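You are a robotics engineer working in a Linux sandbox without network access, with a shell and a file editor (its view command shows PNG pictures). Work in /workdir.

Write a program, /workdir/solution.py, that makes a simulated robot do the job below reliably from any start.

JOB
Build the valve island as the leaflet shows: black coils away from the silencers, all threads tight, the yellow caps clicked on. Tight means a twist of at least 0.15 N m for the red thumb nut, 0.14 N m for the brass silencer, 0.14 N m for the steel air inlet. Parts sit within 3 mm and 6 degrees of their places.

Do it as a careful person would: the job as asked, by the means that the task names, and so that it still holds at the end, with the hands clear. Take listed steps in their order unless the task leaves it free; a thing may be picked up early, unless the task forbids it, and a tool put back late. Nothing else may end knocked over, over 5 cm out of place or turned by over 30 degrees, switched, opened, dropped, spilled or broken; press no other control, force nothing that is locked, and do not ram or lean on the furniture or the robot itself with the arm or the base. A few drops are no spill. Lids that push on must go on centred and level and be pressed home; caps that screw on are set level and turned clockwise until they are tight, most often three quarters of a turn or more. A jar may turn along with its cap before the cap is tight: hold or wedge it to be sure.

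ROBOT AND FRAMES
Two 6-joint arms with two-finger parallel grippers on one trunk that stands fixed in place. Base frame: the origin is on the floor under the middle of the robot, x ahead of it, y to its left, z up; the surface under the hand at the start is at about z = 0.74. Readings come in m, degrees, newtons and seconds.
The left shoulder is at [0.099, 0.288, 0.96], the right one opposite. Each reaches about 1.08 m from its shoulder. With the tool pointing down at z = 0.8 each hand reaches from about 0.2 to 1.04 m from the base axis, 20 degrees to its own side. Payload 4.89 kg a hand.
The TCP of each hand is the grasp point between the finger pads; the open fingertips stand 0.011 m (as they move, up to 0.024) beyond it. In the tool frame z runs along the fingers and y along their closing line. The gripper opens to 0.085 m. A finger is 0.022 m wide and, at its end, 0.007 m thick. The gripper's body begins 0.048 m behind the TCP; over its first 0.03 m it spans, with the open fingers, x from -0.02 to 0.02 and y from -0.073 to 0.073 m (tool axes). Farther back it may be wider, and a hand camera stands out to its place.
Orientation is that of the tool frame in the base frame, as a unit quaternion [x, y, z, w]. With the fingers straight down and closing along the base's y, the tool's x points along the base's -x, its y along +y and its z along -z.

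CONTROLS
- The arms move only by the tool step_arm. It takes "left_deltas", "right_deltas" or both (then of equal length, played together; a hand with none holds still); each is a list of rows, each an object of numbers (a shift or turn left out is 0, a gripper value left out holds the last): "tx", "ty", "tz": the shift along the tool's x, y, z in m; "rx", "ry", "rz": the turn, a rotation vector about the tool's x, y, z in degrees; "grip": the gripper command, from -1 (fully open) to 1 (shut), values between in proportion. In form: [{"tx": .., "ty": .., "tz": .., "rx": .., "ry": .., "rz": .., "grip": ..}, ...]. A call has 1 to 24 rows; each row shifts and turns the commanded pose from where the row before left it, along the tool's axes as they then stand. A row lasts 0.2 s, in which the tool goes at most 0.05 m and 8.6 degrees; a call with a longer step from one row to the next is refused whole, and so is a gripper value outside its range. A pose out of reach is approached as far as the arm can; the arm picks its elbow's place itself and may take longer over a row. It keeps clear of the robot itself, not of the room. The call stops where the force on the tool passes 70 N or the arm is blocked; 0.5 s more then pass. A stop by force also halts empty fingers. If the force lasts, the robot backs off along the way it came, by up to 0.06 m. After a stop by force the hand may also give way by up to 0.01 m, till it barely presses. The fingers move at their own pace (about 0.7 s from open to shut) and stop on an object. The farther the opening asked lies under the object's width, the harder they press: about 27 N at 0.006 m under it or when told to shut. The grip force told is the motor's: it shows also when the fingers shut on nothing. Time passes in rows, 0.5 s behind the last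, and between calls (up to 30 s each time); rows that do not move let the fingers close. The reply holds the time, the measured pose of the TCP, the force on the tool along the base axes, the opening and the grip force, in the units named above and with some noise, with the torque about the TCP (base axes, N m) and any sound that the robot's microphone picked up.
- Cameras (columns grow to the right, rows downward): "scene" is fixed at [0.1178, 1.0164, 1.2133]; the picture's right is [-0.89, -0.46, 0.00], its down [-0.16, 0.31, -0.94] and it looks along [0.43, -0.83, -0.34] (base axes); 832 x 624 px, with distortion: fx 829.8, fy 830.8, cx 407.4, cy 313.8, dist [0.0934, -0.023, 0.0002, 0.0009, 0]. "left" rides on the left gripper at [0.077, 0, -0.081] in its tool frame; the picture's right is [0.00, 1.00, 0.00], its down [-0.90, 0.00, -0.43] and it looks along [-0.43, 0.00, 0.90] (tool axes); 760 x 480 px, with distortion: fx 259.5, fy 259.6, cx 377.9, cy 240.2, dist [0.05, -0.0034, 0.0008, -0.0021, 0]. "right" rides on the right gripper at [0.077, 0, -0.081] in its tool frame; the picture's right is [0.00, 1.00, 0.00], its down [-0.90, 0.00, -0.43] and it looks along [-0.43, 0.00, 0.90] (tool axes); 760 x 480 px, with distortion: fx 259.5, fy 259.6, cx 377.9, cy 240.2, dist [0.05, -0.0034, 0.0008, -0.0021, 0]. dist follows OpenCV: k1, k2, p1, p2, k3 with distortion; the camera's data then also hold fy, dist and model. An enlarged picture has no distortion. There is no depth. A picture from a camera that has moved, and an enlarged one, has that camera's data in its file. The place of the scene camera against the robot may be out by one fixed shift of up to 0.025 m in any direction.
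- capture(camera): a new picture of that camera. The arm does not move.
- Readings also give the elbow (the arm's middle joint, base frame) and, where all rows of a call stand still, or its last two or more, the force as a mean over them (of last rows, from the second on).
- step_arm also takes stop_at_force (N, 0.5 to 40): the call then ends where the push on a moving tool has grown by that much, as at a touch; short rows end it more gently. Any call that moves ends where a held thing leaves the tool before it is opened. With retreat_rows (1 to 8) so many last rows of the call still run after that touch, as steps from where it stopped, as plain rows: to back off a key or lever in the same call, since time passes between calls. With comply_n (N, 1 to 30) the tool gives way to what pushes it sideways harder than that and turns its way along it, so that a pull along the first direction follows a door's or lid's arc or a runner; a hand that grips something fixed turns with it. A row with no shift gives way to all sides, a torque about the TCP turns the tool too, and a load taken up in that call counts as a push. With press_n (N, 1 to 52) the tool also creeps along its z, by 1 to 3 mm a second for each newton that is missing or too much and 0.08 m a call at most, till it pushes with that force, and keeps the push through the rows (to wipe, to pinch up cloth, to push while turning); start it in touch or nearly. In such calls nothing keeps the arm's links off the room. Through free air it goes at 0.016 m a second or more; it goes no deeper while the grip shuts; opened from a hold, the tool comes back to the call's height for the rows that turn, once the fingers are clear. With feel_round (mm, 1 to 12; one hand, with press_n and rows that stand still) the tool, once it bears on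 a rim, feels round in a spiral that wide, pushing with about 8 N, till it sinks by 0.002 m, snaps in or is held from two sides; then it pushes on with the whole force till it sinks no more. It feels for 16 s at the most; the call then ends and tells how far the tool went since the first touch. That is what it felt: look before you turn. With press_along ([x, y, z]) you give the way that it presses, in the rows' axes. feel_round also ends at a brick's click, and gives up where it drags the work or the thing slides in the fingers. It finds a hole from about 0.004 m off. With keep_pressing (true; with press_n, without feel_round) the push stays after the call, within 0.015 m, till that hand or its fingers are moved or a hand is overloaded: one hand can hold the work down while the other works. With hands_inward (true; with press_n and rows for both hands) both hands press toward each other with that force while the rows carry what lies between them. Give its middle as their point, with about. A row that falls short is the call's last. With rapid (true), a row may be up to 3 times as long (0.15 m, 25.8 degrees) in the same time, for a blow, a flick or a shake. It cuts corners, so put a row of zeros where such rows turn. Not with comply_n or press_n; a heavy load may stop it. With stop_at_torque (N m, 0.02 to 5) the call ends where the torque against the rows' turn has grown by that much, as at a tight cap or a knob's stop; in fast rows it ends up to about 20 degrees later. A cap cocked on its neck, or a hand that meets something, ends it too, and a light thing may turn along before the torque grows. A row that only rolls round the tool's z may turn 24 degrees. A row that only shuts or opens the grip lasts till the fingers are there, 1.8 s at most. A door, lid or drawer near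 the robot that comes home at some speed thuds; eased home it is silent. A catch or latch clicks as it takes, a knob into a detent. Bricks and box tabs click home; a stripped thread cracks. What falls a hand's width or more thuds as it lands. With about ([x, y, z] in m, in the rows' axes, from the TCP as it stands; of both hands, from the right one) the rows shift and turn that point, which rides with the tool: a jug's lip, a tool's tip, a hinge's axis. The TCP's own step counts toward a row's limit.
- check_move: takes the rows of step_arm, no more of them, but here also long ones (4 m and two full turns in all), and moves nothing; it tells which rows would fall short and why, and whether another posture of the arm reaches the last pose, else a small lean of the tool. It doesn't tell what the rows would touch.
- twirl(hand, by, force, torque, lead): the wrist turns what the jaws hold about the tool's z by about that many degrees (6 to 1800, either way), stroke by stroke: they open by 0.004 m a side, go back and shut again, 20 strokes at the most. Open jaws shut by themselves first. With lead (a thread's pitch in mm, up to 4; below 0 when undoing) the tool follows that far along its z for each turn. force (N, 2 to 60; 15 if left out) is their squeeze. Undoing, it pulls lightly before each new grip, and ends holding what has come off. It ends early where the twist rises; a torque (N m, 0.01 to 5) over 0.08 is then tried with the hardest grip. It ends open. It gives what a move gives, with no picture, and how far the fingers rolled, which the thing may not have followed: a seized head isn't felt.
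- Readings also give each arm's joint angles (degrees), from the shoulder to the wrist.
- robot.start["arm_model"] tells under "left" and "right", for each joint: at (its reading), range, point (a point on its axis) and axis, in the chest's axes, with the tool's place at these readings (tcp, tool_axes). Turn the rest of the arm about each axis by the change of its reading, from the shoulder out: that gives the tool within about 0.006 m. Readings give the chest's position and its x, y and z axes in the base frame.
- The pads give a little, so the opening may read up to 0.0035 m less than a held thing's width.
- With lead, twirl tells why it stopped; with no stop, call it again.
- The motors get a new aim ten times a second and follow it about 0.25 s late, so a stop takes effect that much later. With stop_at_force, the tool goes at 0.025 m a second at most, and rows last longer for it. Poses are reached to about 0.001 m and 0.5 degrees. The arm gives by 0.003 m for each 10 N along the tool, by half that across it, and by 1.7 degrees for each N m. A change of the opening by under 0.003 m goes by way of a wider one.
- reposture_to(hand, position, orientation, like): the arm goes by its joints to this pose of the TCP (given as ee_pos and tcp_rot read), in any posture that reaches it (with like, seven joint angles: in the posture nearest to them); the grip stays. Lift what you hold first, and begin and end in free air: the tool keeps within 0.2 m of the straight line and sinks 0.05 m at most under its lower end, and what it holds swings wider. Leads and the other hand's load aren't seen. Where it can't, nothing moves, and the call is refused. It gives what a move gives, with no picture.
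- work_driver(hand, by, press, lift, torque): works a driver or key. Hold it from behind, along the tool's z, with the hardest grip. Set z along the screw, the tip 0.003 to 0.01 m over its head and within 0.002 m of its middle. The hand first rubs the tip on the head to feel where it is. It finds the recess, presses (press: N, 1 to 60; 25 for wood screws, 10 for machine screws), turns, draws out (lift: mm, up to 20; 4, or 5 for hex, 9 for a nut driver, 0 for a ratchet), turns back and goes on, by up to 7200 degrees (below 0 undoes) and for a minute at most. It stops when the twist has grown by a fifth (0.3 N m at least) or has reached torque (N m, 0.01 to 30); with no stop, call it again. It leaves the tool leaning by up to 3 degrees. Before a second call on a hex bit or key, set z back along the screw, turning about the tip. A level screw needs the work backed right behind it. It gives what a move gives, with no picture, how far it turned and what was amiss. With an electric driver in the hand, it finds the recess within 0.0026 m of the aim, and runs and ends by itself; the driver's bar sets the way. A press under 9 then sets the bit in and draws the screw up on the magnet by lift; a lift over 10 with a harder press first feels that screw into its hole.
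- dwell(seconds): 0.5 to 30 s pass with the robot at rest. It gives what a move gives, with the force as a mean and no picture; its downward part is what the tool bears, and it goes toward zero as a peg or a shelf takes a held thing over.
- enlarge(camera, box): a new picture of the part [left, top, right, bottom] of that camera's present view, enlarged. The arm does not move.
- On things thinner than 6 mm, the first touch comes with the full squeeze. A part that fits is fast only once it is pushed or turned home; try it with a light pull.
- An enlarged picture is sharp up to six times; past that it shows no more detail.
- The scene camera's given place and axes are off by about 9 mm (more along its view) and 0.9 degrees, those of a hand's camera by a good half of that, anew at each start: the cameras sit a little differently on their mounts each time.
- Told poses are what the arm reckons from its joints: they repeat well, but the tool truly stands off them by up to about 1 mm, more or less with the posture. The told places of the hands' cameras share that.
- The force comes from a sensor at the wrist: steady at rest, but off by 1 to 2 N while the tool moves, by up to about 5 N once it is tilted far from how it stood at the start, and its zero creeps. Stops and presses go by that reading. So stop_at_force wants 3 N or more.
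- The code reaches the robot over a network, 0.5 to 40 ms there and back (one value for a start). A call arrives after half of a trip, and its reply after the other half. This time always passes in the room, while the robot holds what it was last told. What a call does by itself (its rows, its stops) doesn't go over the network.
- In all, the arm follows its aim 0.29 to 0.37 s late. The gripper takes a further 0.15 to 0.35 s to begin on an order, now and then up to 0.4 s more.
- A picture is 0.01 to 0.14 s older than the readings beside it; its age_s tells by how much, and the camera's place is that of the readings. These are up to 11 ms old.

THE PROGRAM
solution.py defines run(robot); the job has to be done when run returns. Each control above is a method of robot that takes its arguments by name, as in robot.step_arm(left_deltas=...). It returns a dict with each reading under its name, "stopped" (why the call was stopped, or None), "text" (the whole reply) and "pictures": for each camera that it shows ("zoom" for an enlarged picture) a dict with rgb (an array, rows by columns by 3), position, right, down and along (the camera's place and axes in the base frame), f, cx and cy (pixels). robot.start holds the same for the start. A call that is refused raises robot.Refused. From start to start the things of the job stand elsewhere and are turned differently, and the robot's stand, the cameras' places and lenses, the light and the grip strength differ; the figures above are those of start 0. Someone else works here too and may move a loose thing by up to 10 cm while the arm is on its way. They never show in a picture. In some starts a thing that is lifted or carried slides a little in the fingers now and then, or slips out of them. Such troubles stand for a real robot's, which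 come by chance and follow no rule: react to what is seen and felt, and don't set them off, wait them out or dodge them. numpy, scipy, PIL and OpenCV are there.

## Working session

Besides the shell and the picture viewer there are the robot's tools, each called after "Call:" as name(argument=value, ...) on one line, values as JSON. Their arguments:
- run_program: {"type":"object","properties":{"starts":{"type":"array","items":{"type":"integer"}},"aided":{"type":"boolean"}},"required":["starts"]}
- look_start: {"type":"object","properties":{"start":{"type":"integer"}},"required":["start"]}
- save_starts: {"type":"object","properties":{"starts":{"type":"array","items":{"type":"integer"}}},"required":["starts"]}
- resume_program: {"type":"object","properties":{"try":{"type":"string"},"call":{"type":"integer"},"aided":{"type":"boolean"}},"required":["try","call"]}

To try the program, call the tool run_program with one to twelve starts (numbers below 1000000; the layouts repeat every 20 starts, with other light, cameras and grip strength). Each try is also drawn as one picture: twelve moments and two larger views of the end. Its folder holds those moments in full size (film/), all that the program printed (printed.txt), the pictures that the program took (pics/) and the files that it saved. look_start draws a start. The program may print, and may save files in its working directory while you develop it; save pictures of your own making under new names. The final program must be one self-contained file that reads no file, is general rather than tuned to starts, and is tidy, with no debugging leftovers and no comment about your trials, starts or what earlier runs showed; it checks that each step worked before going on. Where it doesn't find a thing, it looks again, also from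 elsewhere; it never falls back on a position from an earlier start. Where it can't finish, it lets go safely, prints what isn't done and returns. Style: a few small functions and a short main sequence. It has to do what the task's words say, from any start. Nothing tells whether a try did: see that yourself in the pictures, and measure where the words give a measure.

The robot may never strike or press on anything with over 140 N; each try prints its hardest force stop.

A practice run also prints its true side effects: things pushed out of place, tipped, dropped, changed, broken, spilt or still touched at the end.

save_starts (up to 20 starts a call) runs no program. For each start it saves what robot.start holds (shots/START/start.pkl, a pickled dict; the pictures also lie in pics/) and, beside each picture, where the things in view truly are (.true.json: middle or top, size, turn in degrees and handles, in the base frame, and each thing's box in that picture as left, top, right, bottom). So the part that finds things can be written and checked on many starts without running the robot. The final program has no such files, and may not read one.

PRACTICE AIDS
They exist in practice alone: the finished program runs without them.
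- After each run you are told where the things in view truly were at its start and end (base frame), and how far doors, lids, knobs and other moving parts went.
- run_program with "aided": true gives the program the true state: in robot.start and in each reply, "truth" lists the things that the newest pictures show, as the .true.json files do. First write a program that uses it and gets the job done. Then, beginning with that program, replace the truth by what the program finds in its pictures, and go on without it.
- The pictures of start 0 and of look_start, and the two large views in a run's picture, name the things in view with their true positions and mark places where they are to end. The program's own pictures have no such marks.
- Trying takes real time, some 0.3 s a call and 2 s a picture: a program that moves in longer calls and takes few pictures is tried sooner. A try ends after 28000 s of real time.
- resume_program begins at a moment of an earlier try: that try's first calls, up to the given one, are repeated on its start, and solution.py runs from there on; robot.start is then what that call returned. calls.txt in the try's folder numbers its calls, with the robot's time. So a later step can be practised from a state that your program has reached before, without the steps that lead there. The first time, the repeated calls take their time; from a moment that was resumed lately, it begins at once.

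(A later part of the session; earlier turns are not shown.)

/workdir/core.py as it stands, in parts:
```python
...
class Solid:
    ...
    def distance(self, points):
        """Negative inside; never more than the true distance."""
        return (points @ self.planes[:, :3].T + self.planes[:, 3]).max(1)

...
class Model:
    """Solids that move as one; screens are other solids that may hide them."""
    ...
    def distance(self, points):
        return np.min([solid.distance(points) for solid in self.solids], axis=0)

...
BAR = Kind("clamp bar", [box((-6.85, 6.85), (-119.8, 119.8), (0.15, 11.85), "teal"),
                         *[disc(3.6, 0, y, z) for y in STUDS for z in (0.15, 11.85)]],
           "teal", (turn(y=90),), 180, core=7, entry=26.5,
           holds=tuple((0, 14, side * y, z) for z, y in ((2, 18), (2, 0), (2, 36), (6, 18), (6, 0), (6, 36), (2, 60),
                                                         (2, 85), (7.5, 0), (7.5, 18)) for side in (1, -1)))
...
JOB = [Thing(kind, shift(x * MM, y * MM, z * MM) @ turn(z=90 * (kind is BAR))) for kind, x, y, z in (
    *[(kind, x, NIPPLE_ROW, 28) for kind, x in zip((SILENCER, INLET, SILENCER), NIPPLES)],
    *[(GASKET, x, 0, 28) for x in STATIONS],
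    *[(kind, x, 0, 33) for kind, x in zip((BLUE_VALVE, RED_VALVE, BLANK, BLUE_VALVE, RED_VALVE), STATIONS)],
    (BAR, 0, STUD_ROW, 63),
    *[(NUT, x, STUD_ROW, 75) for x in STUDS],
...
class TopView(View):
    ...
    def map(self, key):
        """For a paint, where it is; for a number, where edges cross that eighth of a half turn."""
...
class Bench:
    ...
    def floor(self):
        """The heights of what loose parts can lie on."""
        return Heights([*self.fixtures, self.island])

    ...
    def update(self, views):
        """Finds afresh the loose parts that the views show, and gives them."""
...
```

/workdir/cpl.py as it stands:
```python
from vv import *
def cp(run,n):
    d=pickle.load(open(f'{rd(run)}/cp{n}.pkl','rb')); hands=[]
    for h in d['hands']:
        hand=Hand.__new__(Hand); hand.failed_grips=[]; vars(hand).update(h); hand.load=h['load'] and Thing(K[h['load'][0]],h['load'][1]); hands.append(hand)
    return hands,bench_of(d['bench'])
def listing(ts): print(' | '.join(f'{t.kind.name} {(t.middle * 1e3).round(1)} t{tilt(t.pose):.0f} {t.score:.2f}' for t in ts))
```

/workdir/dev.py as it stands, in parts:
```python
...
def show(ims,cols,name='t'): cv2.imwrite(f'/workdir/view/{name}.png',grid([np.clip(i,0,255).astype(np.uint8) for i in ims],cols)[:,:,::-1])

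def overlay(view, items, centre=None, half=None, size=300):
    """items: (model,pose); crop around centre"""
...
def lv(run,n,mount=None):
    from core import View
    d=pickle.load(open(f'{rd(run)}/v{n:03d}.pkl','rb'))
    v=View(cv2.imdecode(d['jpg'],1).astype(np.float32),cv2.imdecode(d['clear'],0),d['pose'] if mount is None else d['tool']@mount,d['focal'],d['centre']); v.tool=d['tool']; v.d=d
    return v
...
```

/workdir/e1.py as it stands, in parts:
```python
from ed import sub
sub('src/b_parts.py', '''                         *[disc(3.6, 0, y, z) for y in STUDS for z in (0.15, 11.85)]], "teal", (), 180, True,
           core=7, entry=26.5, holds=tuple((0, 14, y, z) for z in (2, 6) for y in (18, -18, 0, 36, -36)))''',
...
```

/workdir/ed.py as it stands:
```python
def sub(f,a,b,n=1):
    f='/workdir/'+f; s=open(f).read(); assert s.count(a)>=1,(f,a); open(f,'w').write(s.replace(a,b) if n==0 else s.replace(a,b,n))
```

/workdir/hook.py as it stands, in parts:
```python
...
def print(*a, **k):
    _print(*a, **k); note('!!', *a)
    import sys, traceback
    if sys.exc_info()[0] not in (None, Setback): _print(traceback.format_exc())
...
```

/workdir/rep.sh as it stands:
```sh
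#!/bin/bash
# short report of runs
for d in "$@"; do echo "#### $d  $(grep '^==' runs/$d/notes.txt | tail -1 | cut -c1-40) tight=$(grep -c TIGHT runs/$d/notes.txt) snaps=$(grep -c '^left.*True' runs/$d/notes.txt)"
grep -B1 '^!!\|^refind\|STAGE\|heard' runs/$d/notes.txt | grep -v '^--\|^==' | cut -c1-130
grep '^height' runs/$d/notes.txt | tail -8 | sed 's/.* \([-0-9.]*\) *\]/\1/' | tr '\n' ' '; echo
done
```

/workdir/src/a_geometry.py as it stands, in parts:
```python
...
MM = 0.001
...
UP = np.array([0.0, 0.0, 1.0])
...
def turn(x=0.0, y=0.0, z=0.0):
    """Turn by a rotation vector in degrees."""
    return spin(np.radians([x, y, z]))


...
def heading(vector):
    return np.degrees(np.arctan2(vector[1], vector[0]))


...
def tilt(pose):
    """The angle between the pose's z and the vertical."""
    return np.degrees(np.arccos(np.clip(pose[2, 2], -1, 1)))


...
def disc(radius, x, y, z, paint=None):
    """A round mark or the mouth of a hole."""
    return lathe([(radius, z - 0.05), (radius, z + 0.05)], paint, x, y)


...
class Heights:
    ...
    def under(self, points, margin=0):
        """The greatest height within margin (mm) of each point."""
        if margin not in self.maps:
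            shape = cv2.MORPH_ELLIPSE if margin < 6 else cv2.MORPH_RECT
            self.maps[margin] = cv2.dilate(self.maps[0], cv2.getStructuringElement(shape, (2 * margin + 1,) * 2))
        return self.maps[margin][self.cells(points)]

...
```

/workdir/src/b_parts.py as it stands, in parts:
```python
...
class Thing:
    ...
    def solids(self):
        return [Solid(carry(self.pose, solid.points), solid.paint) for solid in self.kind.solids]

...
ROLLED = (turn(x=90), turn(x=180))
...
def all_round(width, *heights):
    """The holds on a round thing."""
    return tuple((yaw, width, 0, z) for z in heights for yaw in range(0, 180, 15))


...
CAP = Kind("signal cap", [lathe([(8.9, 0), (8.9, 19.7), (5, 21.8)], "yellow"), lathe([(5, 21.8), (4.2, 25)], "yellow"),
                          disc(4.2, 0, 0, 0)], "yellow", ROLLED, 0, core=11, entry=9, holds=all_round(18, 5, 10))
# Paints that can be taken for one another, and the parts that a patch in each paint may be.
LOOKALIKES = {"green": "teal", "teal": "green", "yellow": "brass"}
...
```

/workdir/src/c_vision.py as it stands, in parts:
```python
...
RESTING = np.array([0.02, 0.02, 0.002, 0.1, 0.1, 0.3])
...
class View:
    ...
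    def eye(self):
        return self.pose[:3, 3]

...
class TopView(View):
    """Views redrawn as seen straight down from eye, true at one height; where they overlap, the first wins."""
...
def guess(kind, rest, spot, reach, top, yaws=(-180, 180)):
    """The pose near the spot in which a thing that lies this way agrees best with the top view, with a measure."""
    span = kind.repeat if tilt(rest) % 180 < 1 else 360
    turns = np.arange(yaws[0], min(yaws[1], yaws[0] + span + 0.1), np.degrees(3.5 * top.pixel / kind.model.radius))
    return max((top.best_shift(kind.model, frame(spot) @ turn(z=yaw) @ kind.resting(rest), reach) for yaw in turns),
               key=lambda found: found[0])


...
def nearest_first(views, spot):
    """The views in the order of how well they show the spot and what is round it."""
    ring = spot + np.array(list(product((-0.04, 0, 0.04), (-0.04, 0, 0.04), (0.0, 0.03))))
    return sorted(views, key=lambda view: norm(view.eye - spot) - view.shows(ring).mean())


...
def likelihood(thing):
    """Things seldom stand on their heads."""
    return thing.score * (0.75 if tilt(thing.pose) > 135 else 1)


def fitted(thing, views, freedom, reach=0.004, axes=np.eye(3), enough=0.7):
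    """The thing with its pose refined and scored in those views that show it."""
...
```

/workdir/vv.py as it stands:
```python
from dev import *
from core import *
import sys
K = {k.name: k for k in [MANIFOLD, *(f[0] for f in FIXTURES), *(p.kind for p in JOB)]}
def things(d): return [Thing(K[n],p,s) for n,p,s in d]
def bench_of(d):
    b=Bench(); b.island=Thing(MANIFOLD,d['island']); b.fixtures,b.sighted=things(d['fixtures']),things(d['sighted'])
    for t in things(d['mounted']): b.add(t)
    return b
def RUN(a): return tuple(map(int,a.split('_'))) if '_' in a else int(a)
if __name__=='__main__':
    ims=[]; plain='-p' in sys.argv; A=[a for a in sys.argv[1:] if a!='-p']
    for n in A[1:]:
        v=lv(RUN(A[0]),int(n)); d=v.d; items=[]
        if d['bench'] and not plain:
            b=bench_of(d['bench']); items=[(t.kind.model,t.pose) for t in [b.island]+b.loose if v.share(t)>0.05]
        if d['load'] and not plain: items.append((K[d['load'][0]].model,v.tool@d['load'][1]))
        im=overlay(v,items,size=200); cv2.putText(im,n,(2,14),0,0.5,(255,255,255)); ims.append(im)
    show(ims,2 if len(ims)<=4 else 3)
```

```bash
cd /workdir; ./rep.sh $(ls runs | grep ^024_) | cut -c1-150; grep -c CAUGHT runs/024_*/notes.txt; cat runs/024_start40/calls.txt | tail -3 | cut -c1-300
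```

```text
#### 024_start19  == cp611 t=1625 cpu=139 v133 step 19 sig tight=7 snaps=4
0.44 -1.05 -0.37 0.04 -1.05  -0.43 -0.68 
#### 024_start20  == cp618 t=1635 cpu=112 v129 step 19 sig tight=7 snaps=4
take left v41 [ 464.55 -224.08  750.86] t104 s0.76 w24/32 slant 65 STAGE
0.56 -0.85 0.35 -0.11 -0.84 -0.88 -0.16 -0.38 
#### 024_start21  == cp630 t=1605 cpu=123 v127 step 19 sig tight=7 snaps=4
 -0.97 0.19 0.39 -0.86 -1.11 -0.68 -0.67 
#### 024_start22  == cp639 t=1581 cpu=106 v132 step 19 sig tight=7 snaps=4
take left v80 [849.51 490.49 764.29] t8 s0.72 w72/85 slant 0 
!! Setback: the blue valve slipped out of the left hand.
refind 0.68 [-0.22 -0.4   0.01] 0.02
take left v87 [807.85 212.08 763.95] t7 s0.70 w20/34 slant 5 STAGE
0.66 -0.37 0.53 -0.83 -0.13 -0.31 -0.85 -0.79 
#### 024_start23  == cp614 t=1606 cpu=122 v128 step 19 sig tight=7 snaps=4
0.43  0.56 -0.44 -0.24 0.56  -0.68 
#### 024_start24  == cp649 t=1593 cpu=121 v131 step 19 sig tight=7 snaps=4
take left v84 [575.56 268.08 749.57] t90 s0.73 w72/80 slant 55 STAGE
take right v102 [ 880.14 -274.11  749.34] t31 s0.90 w24/29 slant 35 STAGE
take right v132 [ 589.84 -349.05  748.92] t91 s0.82 w18/26 slant 55 STAGE
0.51 -0.94 0.76 -0.49 -0.46 -0.51 -0.37  
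#### 024_start25  == cp638 t=1596 cpu=123 v130 step 19 sig tight=7 snaps=4
take left v80 [811.4  161.73 749.15] t86 s0.74 w72/80 slant 45 STAGE
-0.12 -0.91 0.76 -0.63 -0.43  0.05 -0.07 
#### 024_start40  == cp762 t=1890 cpu=129 v154 step 19 sig tight=7 snaps=4
take left v41 [ 464.98 -224.46  750.3 ] t105 s0.75 w24/38 slant 65 STAGE
take left v66 [565.46 420.07 759.26] t0 s0.83 w20/34 slant 0 
    293 step_arm 0 0.8767 heard: thud stopped in row 13 (left hand): the held thing left the tool; the commanded pose is now the m
!! Setback: the gasket slipped out of the left hand.
refind 0.77 [-0.64 -0.8   0.01] 0.0
take right v95 [ 732.92 -317.63  751.9 ] t16 s0.74 w14/28 slant 0 
!! Setback: the clamp bar slipped out of the right hand.
refind 0.69 [-0.56 -0.72  0.  ] 0.26
take right v98 [ 703.53 -246.18  754.34] t89 s0.87 w12/26 slant 90 STAGE
take right v137 [ 655.04 -138.89  760.6 ] t0 s0.78 w18/32 slant 0 
!! Setback: the jaws missed the signal cap.
refind 0.61 [ 0.03 -0.19  0.  ] 0.0
take right v146 [ 582.63 -134.99  759.66] t0 s0.78 w18/32 slant 0 
    727 step_arm 0 0.8871 heard: thud stopped in row 8 (right hand): the held thing left the tool; the commanded pose is now the m
!! Setback: the signal cap slipped out of the right hand.
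refind 0.58 [ 0.   -0.42  0.  ] 0.17
take right v151 [642.62  12.47 757.99] t6 s0.50 w18/32 slant 0 
!! Setback: the signal cap has slid too far in the jaws.
refind 0.58 [-0.12 -0.4   0.  ] 0.19
take left v155 [569.11  13.93 749.07] t91 s0.77 w18/26 slant 55 STAGE
 -0.93 0.81 -0.51 -1.07 -0.93 -0.43 -0.84 
#### 024_start44  == cp639 t=1659 cpu=127 v133 step 19 sig tight=7 snaps=4
take left v84 [575.71 267.44 750.12] t88 s0.69 w72/80 slant 55 STAGE
take right v104 [ 879.41 -273.87  749.08] t30 s0.88 w24/29 slant 35 STAGE
take right v134 [ 589.28 -348.65  749.2 ] t93 s0.71 w18/26 slant 55 STAGE
0.69 -0.07 -0.54 -0.85  -0.96 -0.56 -0.99 
#### 024_start45  == cp667 t=1638 cpu=126 v133 step 19 sig tight=7 snaps=4
take right v41 [ 670.67 -188.26  763.57] t0 s0.88 w24/38 slant 0 
!! Setback: the silencer has slid too far in the jaws.
refind 0.78 [ 0.57 -0.14  0.  ] 0.06
take left v84 [811.37 161.71 749.76] t86 s0.74 w72/80 slant 45 STAGE
 -0.39 0.29 -0.56 -0.27 -0.58 -0.29 -0.23 
runs/024_start19/notes.txt:0
runs/024_start20/notes.txt:0
runs/024_start21/notes.txt:0
runs/024_start22/notes.txt:0
runs/024_start23/notes.txt:0
runs/024_start24/notes.txt:0
runs/024_start25/notes.txt:0
runs/024_start40/notes.txt:0
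runs/024_start44/notes.txt:0
runs/024_start45/notes.txt:0
806 1964.2 s step_arm
807 1965.3 s step_arm
808 1968.1 s step_arm
```

View /workdir/runs/024_start40/film.png

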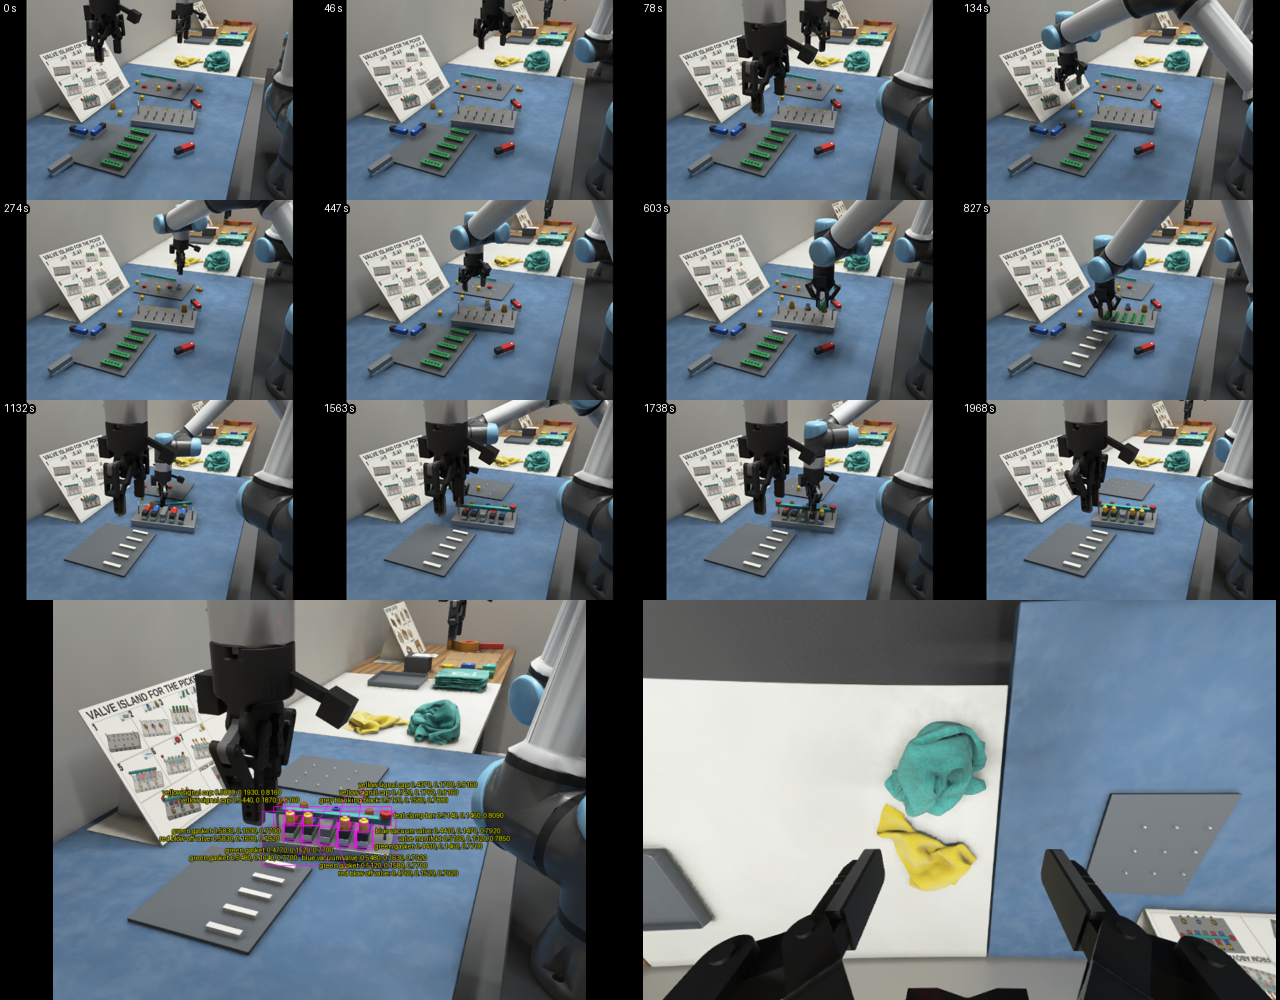

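```bash
cd /workdir && python vv.py 24_40 148 149 150 151 152 155; sed -n '/v146/,$p' runs/024_start40/notes.txt | cut -c1-170; grep -B2 -A8 'slid too far' runs/024_start45/notes.txt | cut -c1-170
```

```text
take right v146 [ 582.63 -134.99  759.66] t0 s0.78 w18/32 slant 0 
    727 step_arm 0 0.8871 heard: thud stopped in row 8 (right hand): the held thing left the tool; the commanded pose is now the measure
!! Setback: the signal cap slipped out of the right hand.
refind 0.58 [ 0.   -0.42  0.  ] 0.17
== cp731 t=1842 cpu=126 v148 step 19 signal cap
take right v151 [642.62  12.47 757.99] t6 s0.50 w18/32 slant 0 
!! Setback: the signal cap has slid too far in the jaws.
refind 0.58 [-0.12 -0.4   0.  ] 0.19
== cp762 t=1890 cpu=129 v154 step 19 signal cap
take left v155 [569.11  13.93 749.07] t91 s0.77 w18/26 slant 55 STAGE
take left v157 [440.65 259.79 752.44] t0 s0.78 w18/32 slant 0 
aim v158 load 0.61 [0.35 0.09 0.26] pitch 0.4 island 0.80 [0.74 0.45] -0.30
left [-0.4   0.02 -0.19] True 
confirm 0.8 0.73 [ 0.07  0.24 -0.  ]
END
== cp132 t=397 cpu=50 v40 step 2 silencer
take right v41 [ 670.67 -188.26  763.57] t0 s0.88 w24/38 slant 0 
!! Setback: the silencer has slid too far in the jaws.
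refind 0.78 [ 0.57 -0.14  0.  ] 0.06
== cp158 t=446 cpu=57 v44 step 2 silencer
take right v45 [482.58  41.17 755.21] t0 s0.75 w24/38 slant 0 
aim v46 load 0.79 [-0.11  0.12 -0.09] pitch 0.1 island 0.87 [-0.7   0.07] -0.03
left [0.24 0.22 4.22] False 
confirm 0.86 0.87 [ 0.1  -0.01  4.5 ]
== cp181 t=475 cpu=59 v48 screw silencer 0.07
height 0.84 0.87 [0.03 0.03 4.19]
```

View /workdir/view/t.png

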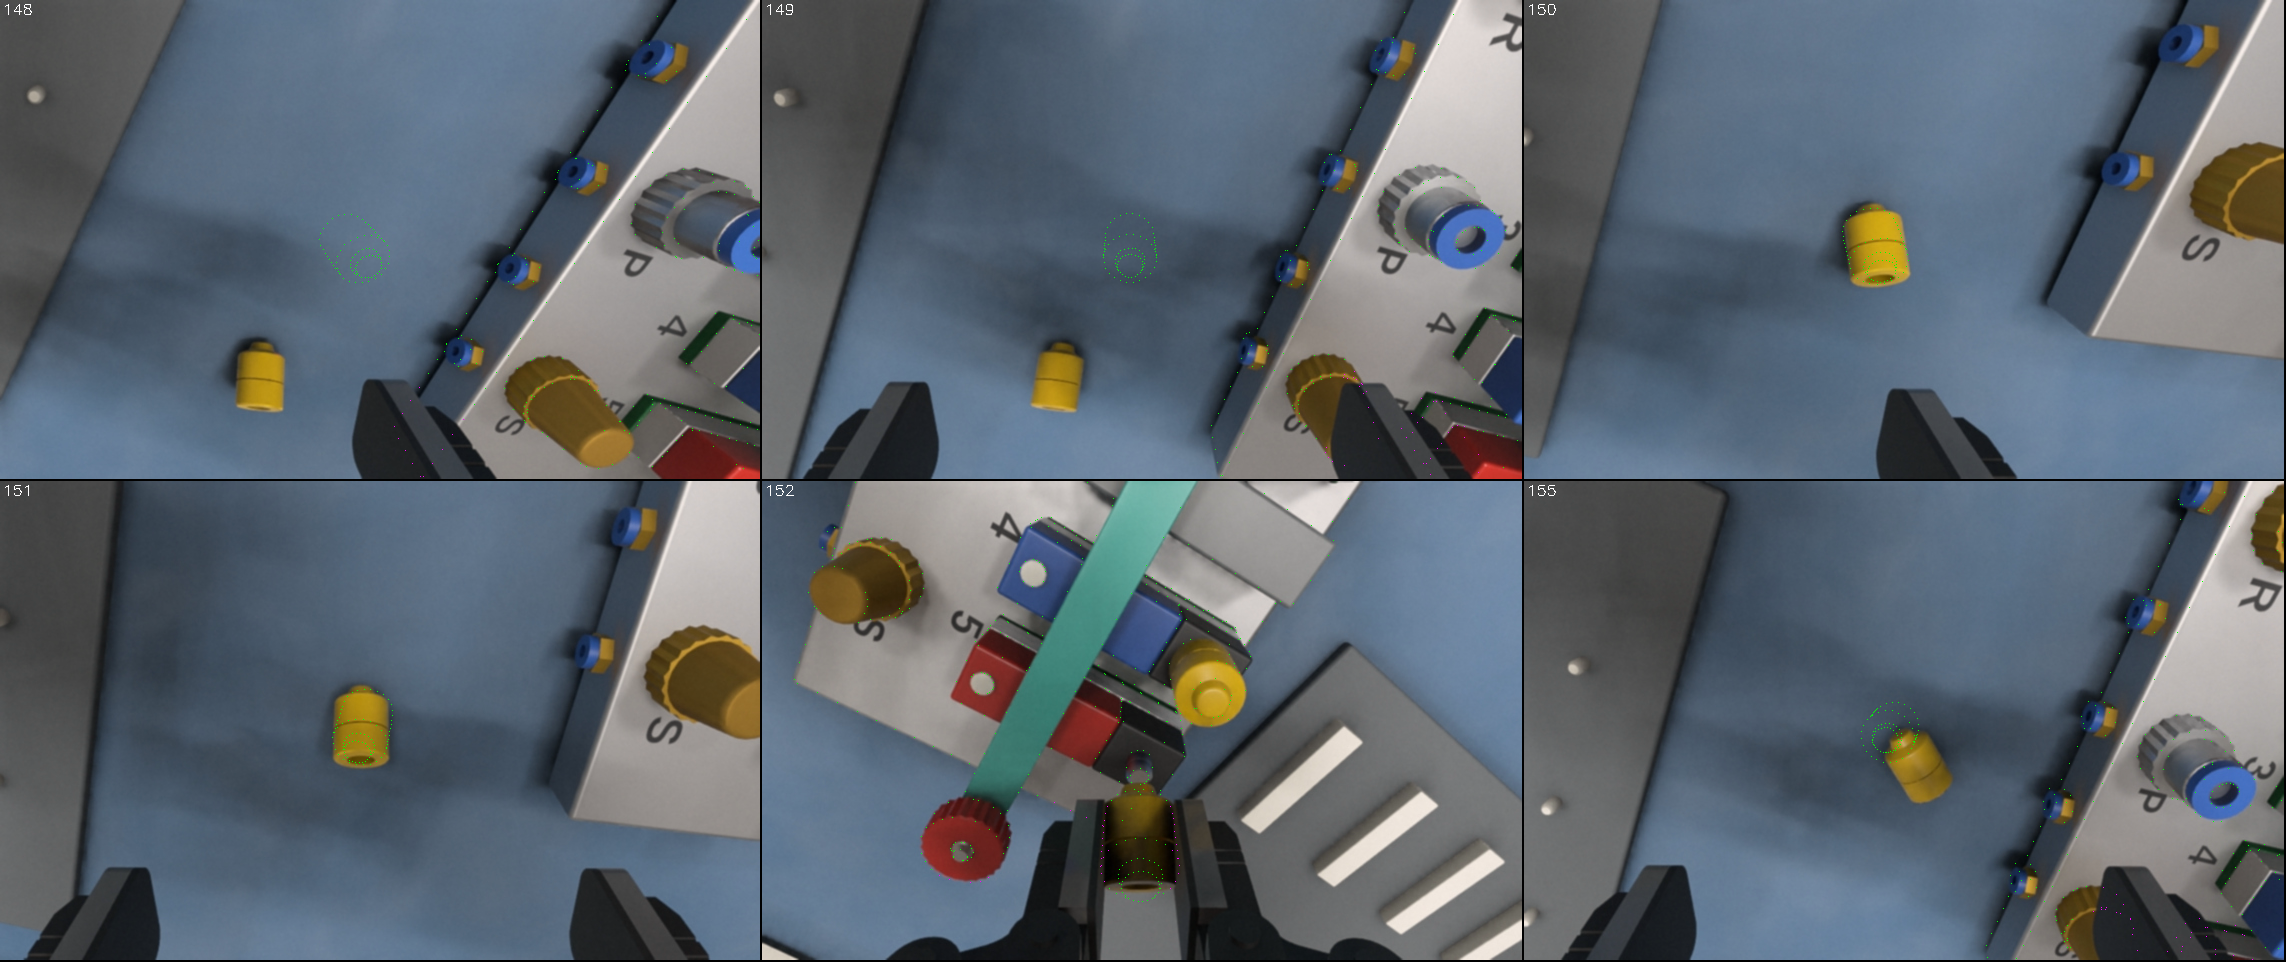

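```bash
cd /workdir && cat t15.py; cat > t22.py <<'E'
from vv import *
np.set_printoptions(precision=1, suppress=True)
run=RUN(sys.argv[1]); n=int(sys.argv[2]); kind=K[sys.argv[3]]; spot=np.array(eval(sys.argv[4]))*1e-3
views=[lv(run,n),lv(run,n-1)]
b=bench_of(views[0].d['bench']); floor=b.floor()
pixel, reach = np.clip(kind.model.radius / 30, MM, 2 * MM), kind.model.radius * 0.6 + 0.015
views, spot = nearest_first(views, spot)[:3], np.r_[spot[:2], floor.under(spot[None])]
print(spot*1e3)
level = spot + UP * kind.solids[0].points[:, 2].max()
top = TopView(views, views[0].eye, level, reach + kind.model.radius * 1.2 + 0.02, pixel)
ims=[]
for rest in (np.eye(4), *kind.rests):
    m,p=guess(kind, rest, spot, reach, top)
    f=fitted(Thing(kind,p),views,RESTING,4*pixel)
    print(round(tilt(rest)),round(float(m),3),p[:3,3]*1e3,heading(p[:,2]),round(f.score,2),f.middle*1e3,round(tilt(f.pose)))
    for v in views: ims.append(overlay(v,[(kind.model,f.pose)],size=200))
show(ims,2)
for t in b.update(views): print(t.kind.name,t.middle*1e3,round(tilt(t.pose)),round(t.score,2))
E
python t22.py 24_40 151 'signal cap' '(642,12,750)'
```

```text
from cpl import *
import time
ims=[]
for a in sys.argv[1:]:
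    r,n=a.split(':'); n=int(n); vs=[lv(RUN(r),k) for k in (n,n-1)]; b=bench_of(vs[0].d['bench'])
    b.sighted=[t for t in b.sighted if not any(p.contains(carry(inv(b.island.pose),t.middle),0) for p in b.mounted)]
    import glob; c=max(int(f.split('cp')[-1][:-4]) for f in glob.glob(rd(RUN(r))+'/cp*.pkl')); hands,_=cp(RUN(r),c)
    t0=time.time(); new=b.update(vs); t1=time.time(); part=JOB[len(b.mounted)]; print(a,f'{t1-t0:.1f}s',end=' '); o=''
    for t in new:
        o+=f'\n    {t.kind.name} {(t.middle*1e3).round()} t{tilt(t.pose):.0f} {t.score:.2f}'
        if t.kind is part.kind:
            t1=time.time(); p=best_plan(hands,[t],b.island.pose@part.pose,b)
            o+=(' NO PLAN' if not p else f' {p.hand.side} w{p.width}/{p.opening} tool {180-tilt(t.pose@p.grip):.0f} {"direct" if p.final else "stage"}')+f' {time.time()-t1:.1f}s'
    print(o); im=overlay(vs[0],[(t.kind.model,t.pose) for t in new],size=300); cv2.putText(im,a,(2,24),0,0.9,(255,255,255),2); ims.append(cv2.resize(im,None,fx=.55,fy=.55,interpolation=cv2.INTER_AREA))
show(ims,4)
[642.  12. 740.]
0 0.366 [643.   12.  740.1] 0.0 0.39 [644.2  13.1 752.7] 2
90 0.391 [635.1  10.2 748.9] 17.504758997743465 0.41 [648.   14.3 748.8] 91
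180 0.386 [643.  13. 765.] 90.00000000000001 0.47 [642.8  12.3 752.5] 178
signal cap [645.2  13.3 753.2] 9 0.49
```

View /workdir/view/t.png

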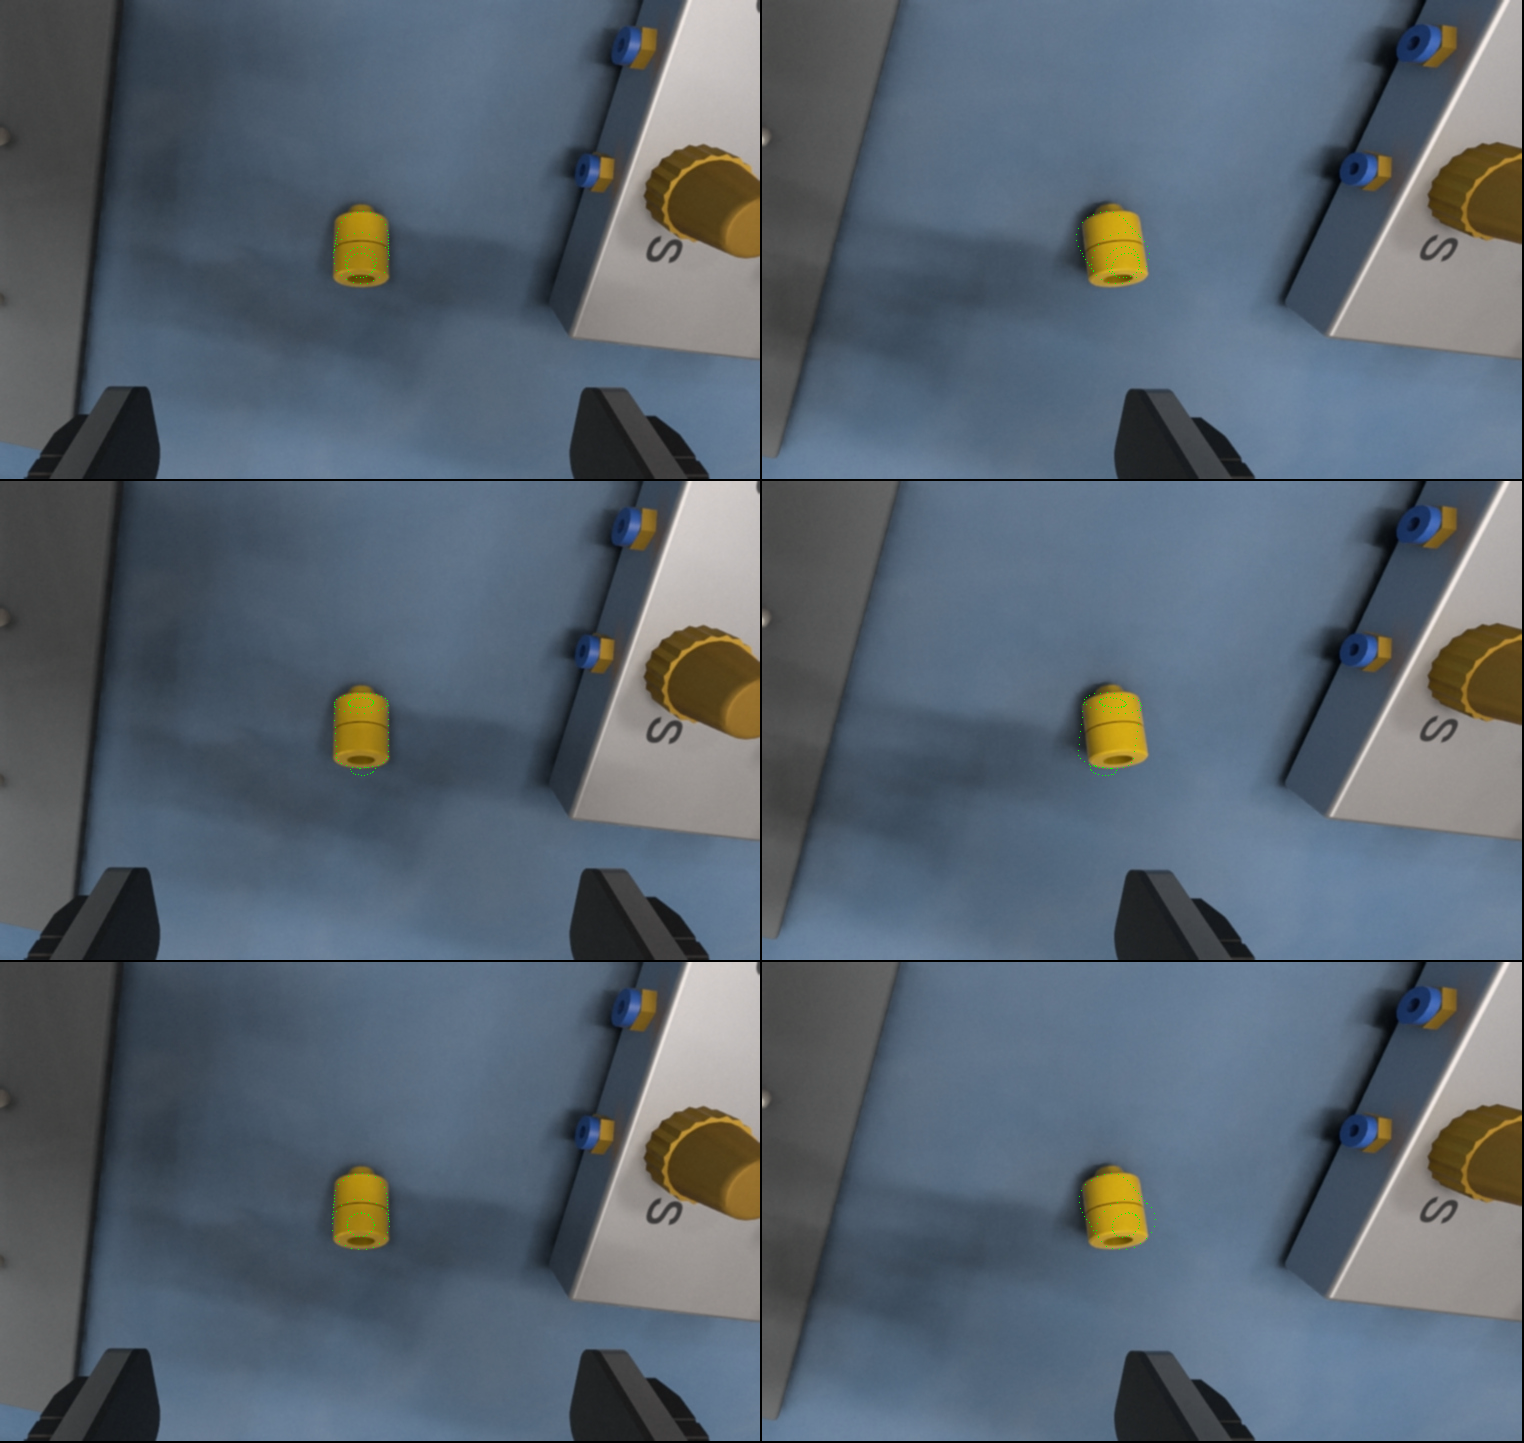

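```bash
cd /workdir && cat > t23.py <<'E'
from core import *
np.set_printoptions(precision=2, suppress=True)
for kind in dict.fromkeys(p.kind for p in JOB):
    S=[s for s in kind.solids if s.hull.volume>(2*MM)**3]
    g=np.mgrid[-40:40:.5,-125:125:.5 if kind is not BAR else 2,0:42:.5].reshape(3,-1).T*MM+.25*MM
    g=g[(abs(g-kind.model.middle)<kind.model.radius).all(1)]
    com=g[Model(S).distance(g)<0].mean(0)
    P=np.vstack([s.points for s in S])
    # local minima of the height of the centre of mass
    from scipy.optimize import minimize
    H=ConvexHull(P); N=np.unique(H.equations.round(3),axis=0)
    out={}
    for n in N:
        h=-(n[:3]@com+n[3]); foot=com+n[:3]*h
        m=(H.equations[:,:3]@foot+H.equations[:,3]).max()
        if m<0.4*MM:
            up=-n[:3]; key=(round(np.degrees(np.arccos(np.clip(up[2],-1,1)))),) if not kind.repeat else tuple(up.round(1))
            out[key]=(round(h*1e3,1),round(m*1e3,2))
    print(kind.name,com*1e3,[round(tilt(r)) for r in kind.rests]); print('   ',{tuple(map(float,k)):tuple(map(float,v)) for k,v in out.items()})
E
python t23.py
```

```text
silencer [ 0.    0.   13.12] [90, 180]
    {(90.0,): (12.0, 0.25), (102.0,): (11.3, -0.2), (0.0,): (13.1, 0.0), (180.0,): (17.9, 0.0)}
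air inlet [ 0.   -0.   12.03] [90, 180]
    {(90.0,): (12.0, 0.08), (102.0,): (11.6, -0.11), (0.0,): (12.0, 0.0), (180.0,): (17.0, 0.3)}
gasket [-0.  -0.   2.5] [30, 55, 35, 90]
    {(1.0, 0.0, 0.0): (10.0, 0.1), (-0.0, 1.0, -0.0): (36.0, 0.1), (0.0, 0.0, 1.0): (2.5, 0.2), (0.0, 0.0, -1.0): (2.5, 0.2), (-0.0, -1.0, 0.0): (36.0, 0.1), (-1.0, 0.0, 0.0): (10.0, 0.1)}
blue valve [-0.    0.28 14.97] [90, 90, 180]
    {(1.0, 0.0, 0.0): (10.0, 0.3), (0.3, 0.1, -1.0): (20.8, -0.08), (0.2, 0.1, -1.0): (20.4, -0.22), (0.1, 0.1, -1.0): (20.3, -0.15), (0.1, 0.2, -1.0): (20.3, -0.1), (0.0, 0.2, -1.0): (20.3, -0.08), (-0.0, 1.0, -0.0): (36.2, 0.23), (-0.0, -0.0, 1.0): (15.0, 0.0), (-0.0, -0.7, -0.7): (35.5, 0.37), (0.0, -1.0, -0.0): (35.6, 0.23), (-0.1, 0.2, -1.0): (20.3, -0.1), (-0.1, 0.1, -1.0): (20.3, -0.15), (-0.2, 0.1, -1.0): (20.4, -0.22), (-0.3, 0.1, -1.0): (20.8, -0.08), (-1.0, -0.0, -0.0): (10.0, 0.3)}
red valve [-0.    0.28 14.97] [90, 90, 180]
    {(1.0, 0.0, 0.0): (10.0, 0.3), (0.3, 0.1, -1.0): (20.8, -0.08), (0.2, 0.1, -1.0): (20.4, -0.22), (0.1, 0.1, -1.0): (20.3, -0.15), (0.1, 0.2, -1.0): (20.3, -0.1), (0.0, 0.2, -1.0): (20.3, -0.08), (-0.0, 1.0, -0.0): (36.2, 0.23), (-0.0, -0.0, 1.0): (15.0, 0.0), (-0.0, -0.7, -0.7): (35.5, 0.37), (0.0, -1.0, -0.0): (35.6, 0.23), (-0.1, 0.2, -1.0): (20.3, -0.1), (-0.1, 0.1, -1.0): (20.3, -0.15), (-0.2, 0.1, -1.0): (20.4, -0.22), (-0.3, 0.1, -1.0): (20.8, -0.08), (-1.0, -0.0, -0.0): (10.0, 0.3)}
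blanking block [-0.   -0.   14.75] [90, 90, 180]
    {(1.0, 0.0, 0.0): (10.0, 0.3), (-0.0, 1.0, -0.0): (35.9, 0.23), (0.0, 0.0, 1.0): (14.7, 0.0), (0.0, 0.0, -1.0): (15.3, 0.3), (0.0, -1.0, -0.0): (35.9, 0.23), (-1.0, 0.0, 0.0): (10.0, 0.3)}
clamp bar [0.   0.25 6.  ] [90]
    {(1.0, 0.0, 0.0): (7.0, 0.15), (-0.0, 1.0, -0.0): (120.2, 0.2), (0.0, 0.0, 1.0): (6.0, 0.15), (0.0, 0.0, -1.0): (6.0, 0.15), (-0.0, -1.0, 0.0): (119.8, 0.2), (-1.0, 0.0, 0.0): (7.0, 0.15)}
thumb nut [-0.   0.   7.6] [25, 50, 90, 180]
    {(90.0,): (12.0, 0.35), (0.0,): (7.6, 0.0), (180.0,): (5.4, 0.1)}
signal cap [ 0.   -0.   11.02] [90, 180]
    {(90.0,): (9.0, 0.14), (0.0,): (11.0, 0.0), (180.0,): (14.0, 0.0)}
```

```bash
cd /workdir && python - <<'E'
from ed import sub
b='src/b_parts.py'
sub(b,'''disc(4.2, 0, 0, 0)], "yellow", ROLLED, 0, core=11, entry=9, holds=all_round(18, 5, 10))''','''disc(4.2, 0, 0, 0)],
           "yellow", (turn(x=132), *ROLLED), 0, core=11, entry=9, holds=all_round(18, 5, 10))''')
E
./build.sh hook.py; python t22.py 24_40 151 'signal cap' '(642,12,750)'; python t15.py 24_40:151 24_40:149 24_40:155 24_24:132 24_44:134 23_36:129
```

```text
[642.  12. 740.]
0 0.366 [643.   12.  740.1] 0.0 0.39 [644.2  13.1 752.7] 2
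132 0.5 [651.   14.3 759.9] -165.45281490991147 0.82 [642.2  12.4 751.8] 135
90 0.391 [635.1  10.2 748.9] 17.504758997743465 0.41 [648.   14.3 748.8] 91
180 0.386 [643.  13. 765.] 90.00000000000001 0.47 [642.8  12.3 752.5] 178
signal cap [642.2  12.4 751.8] 135 0.83
24_40:151 0.2s 
    signal cap [642.  12. 752.] t135 0.83 left w18/32 tool 0 stage 3.1s
24_40:149 0.4s 
    signal cap [643.  13. 752.] t131 0.70 left w18/32 tool 4 stage 2.8s
24_40:155 0.3s 
    signal cap [569.  14. 749.] t91 0.78 left w18/26 tool 36 stage 0.5s
24_24:132 0.2s 
    signal cap [ 590. -349.  749.] t91 0.82 right w18/26 tool 36 stage 0.5s
24_44:134 0.3s 
    signal cap [ 589. -349.  749.] t93 0.72 right w18/26 tool 38 stage 0.5s
23_36:129 0.2s 
    signal cap [781.  -5. 748.] t91 0.79 left w18/26 tool 38 stage 1.0s
```

```bash
cd /workdir && python - <<'E'
from ed import sub
sub('src/c_vision.py','tilt(thing.pose) > 135','tilt(thing.pose) > 155')
E
./build.sh hook.py
```

```text
(no output)
```

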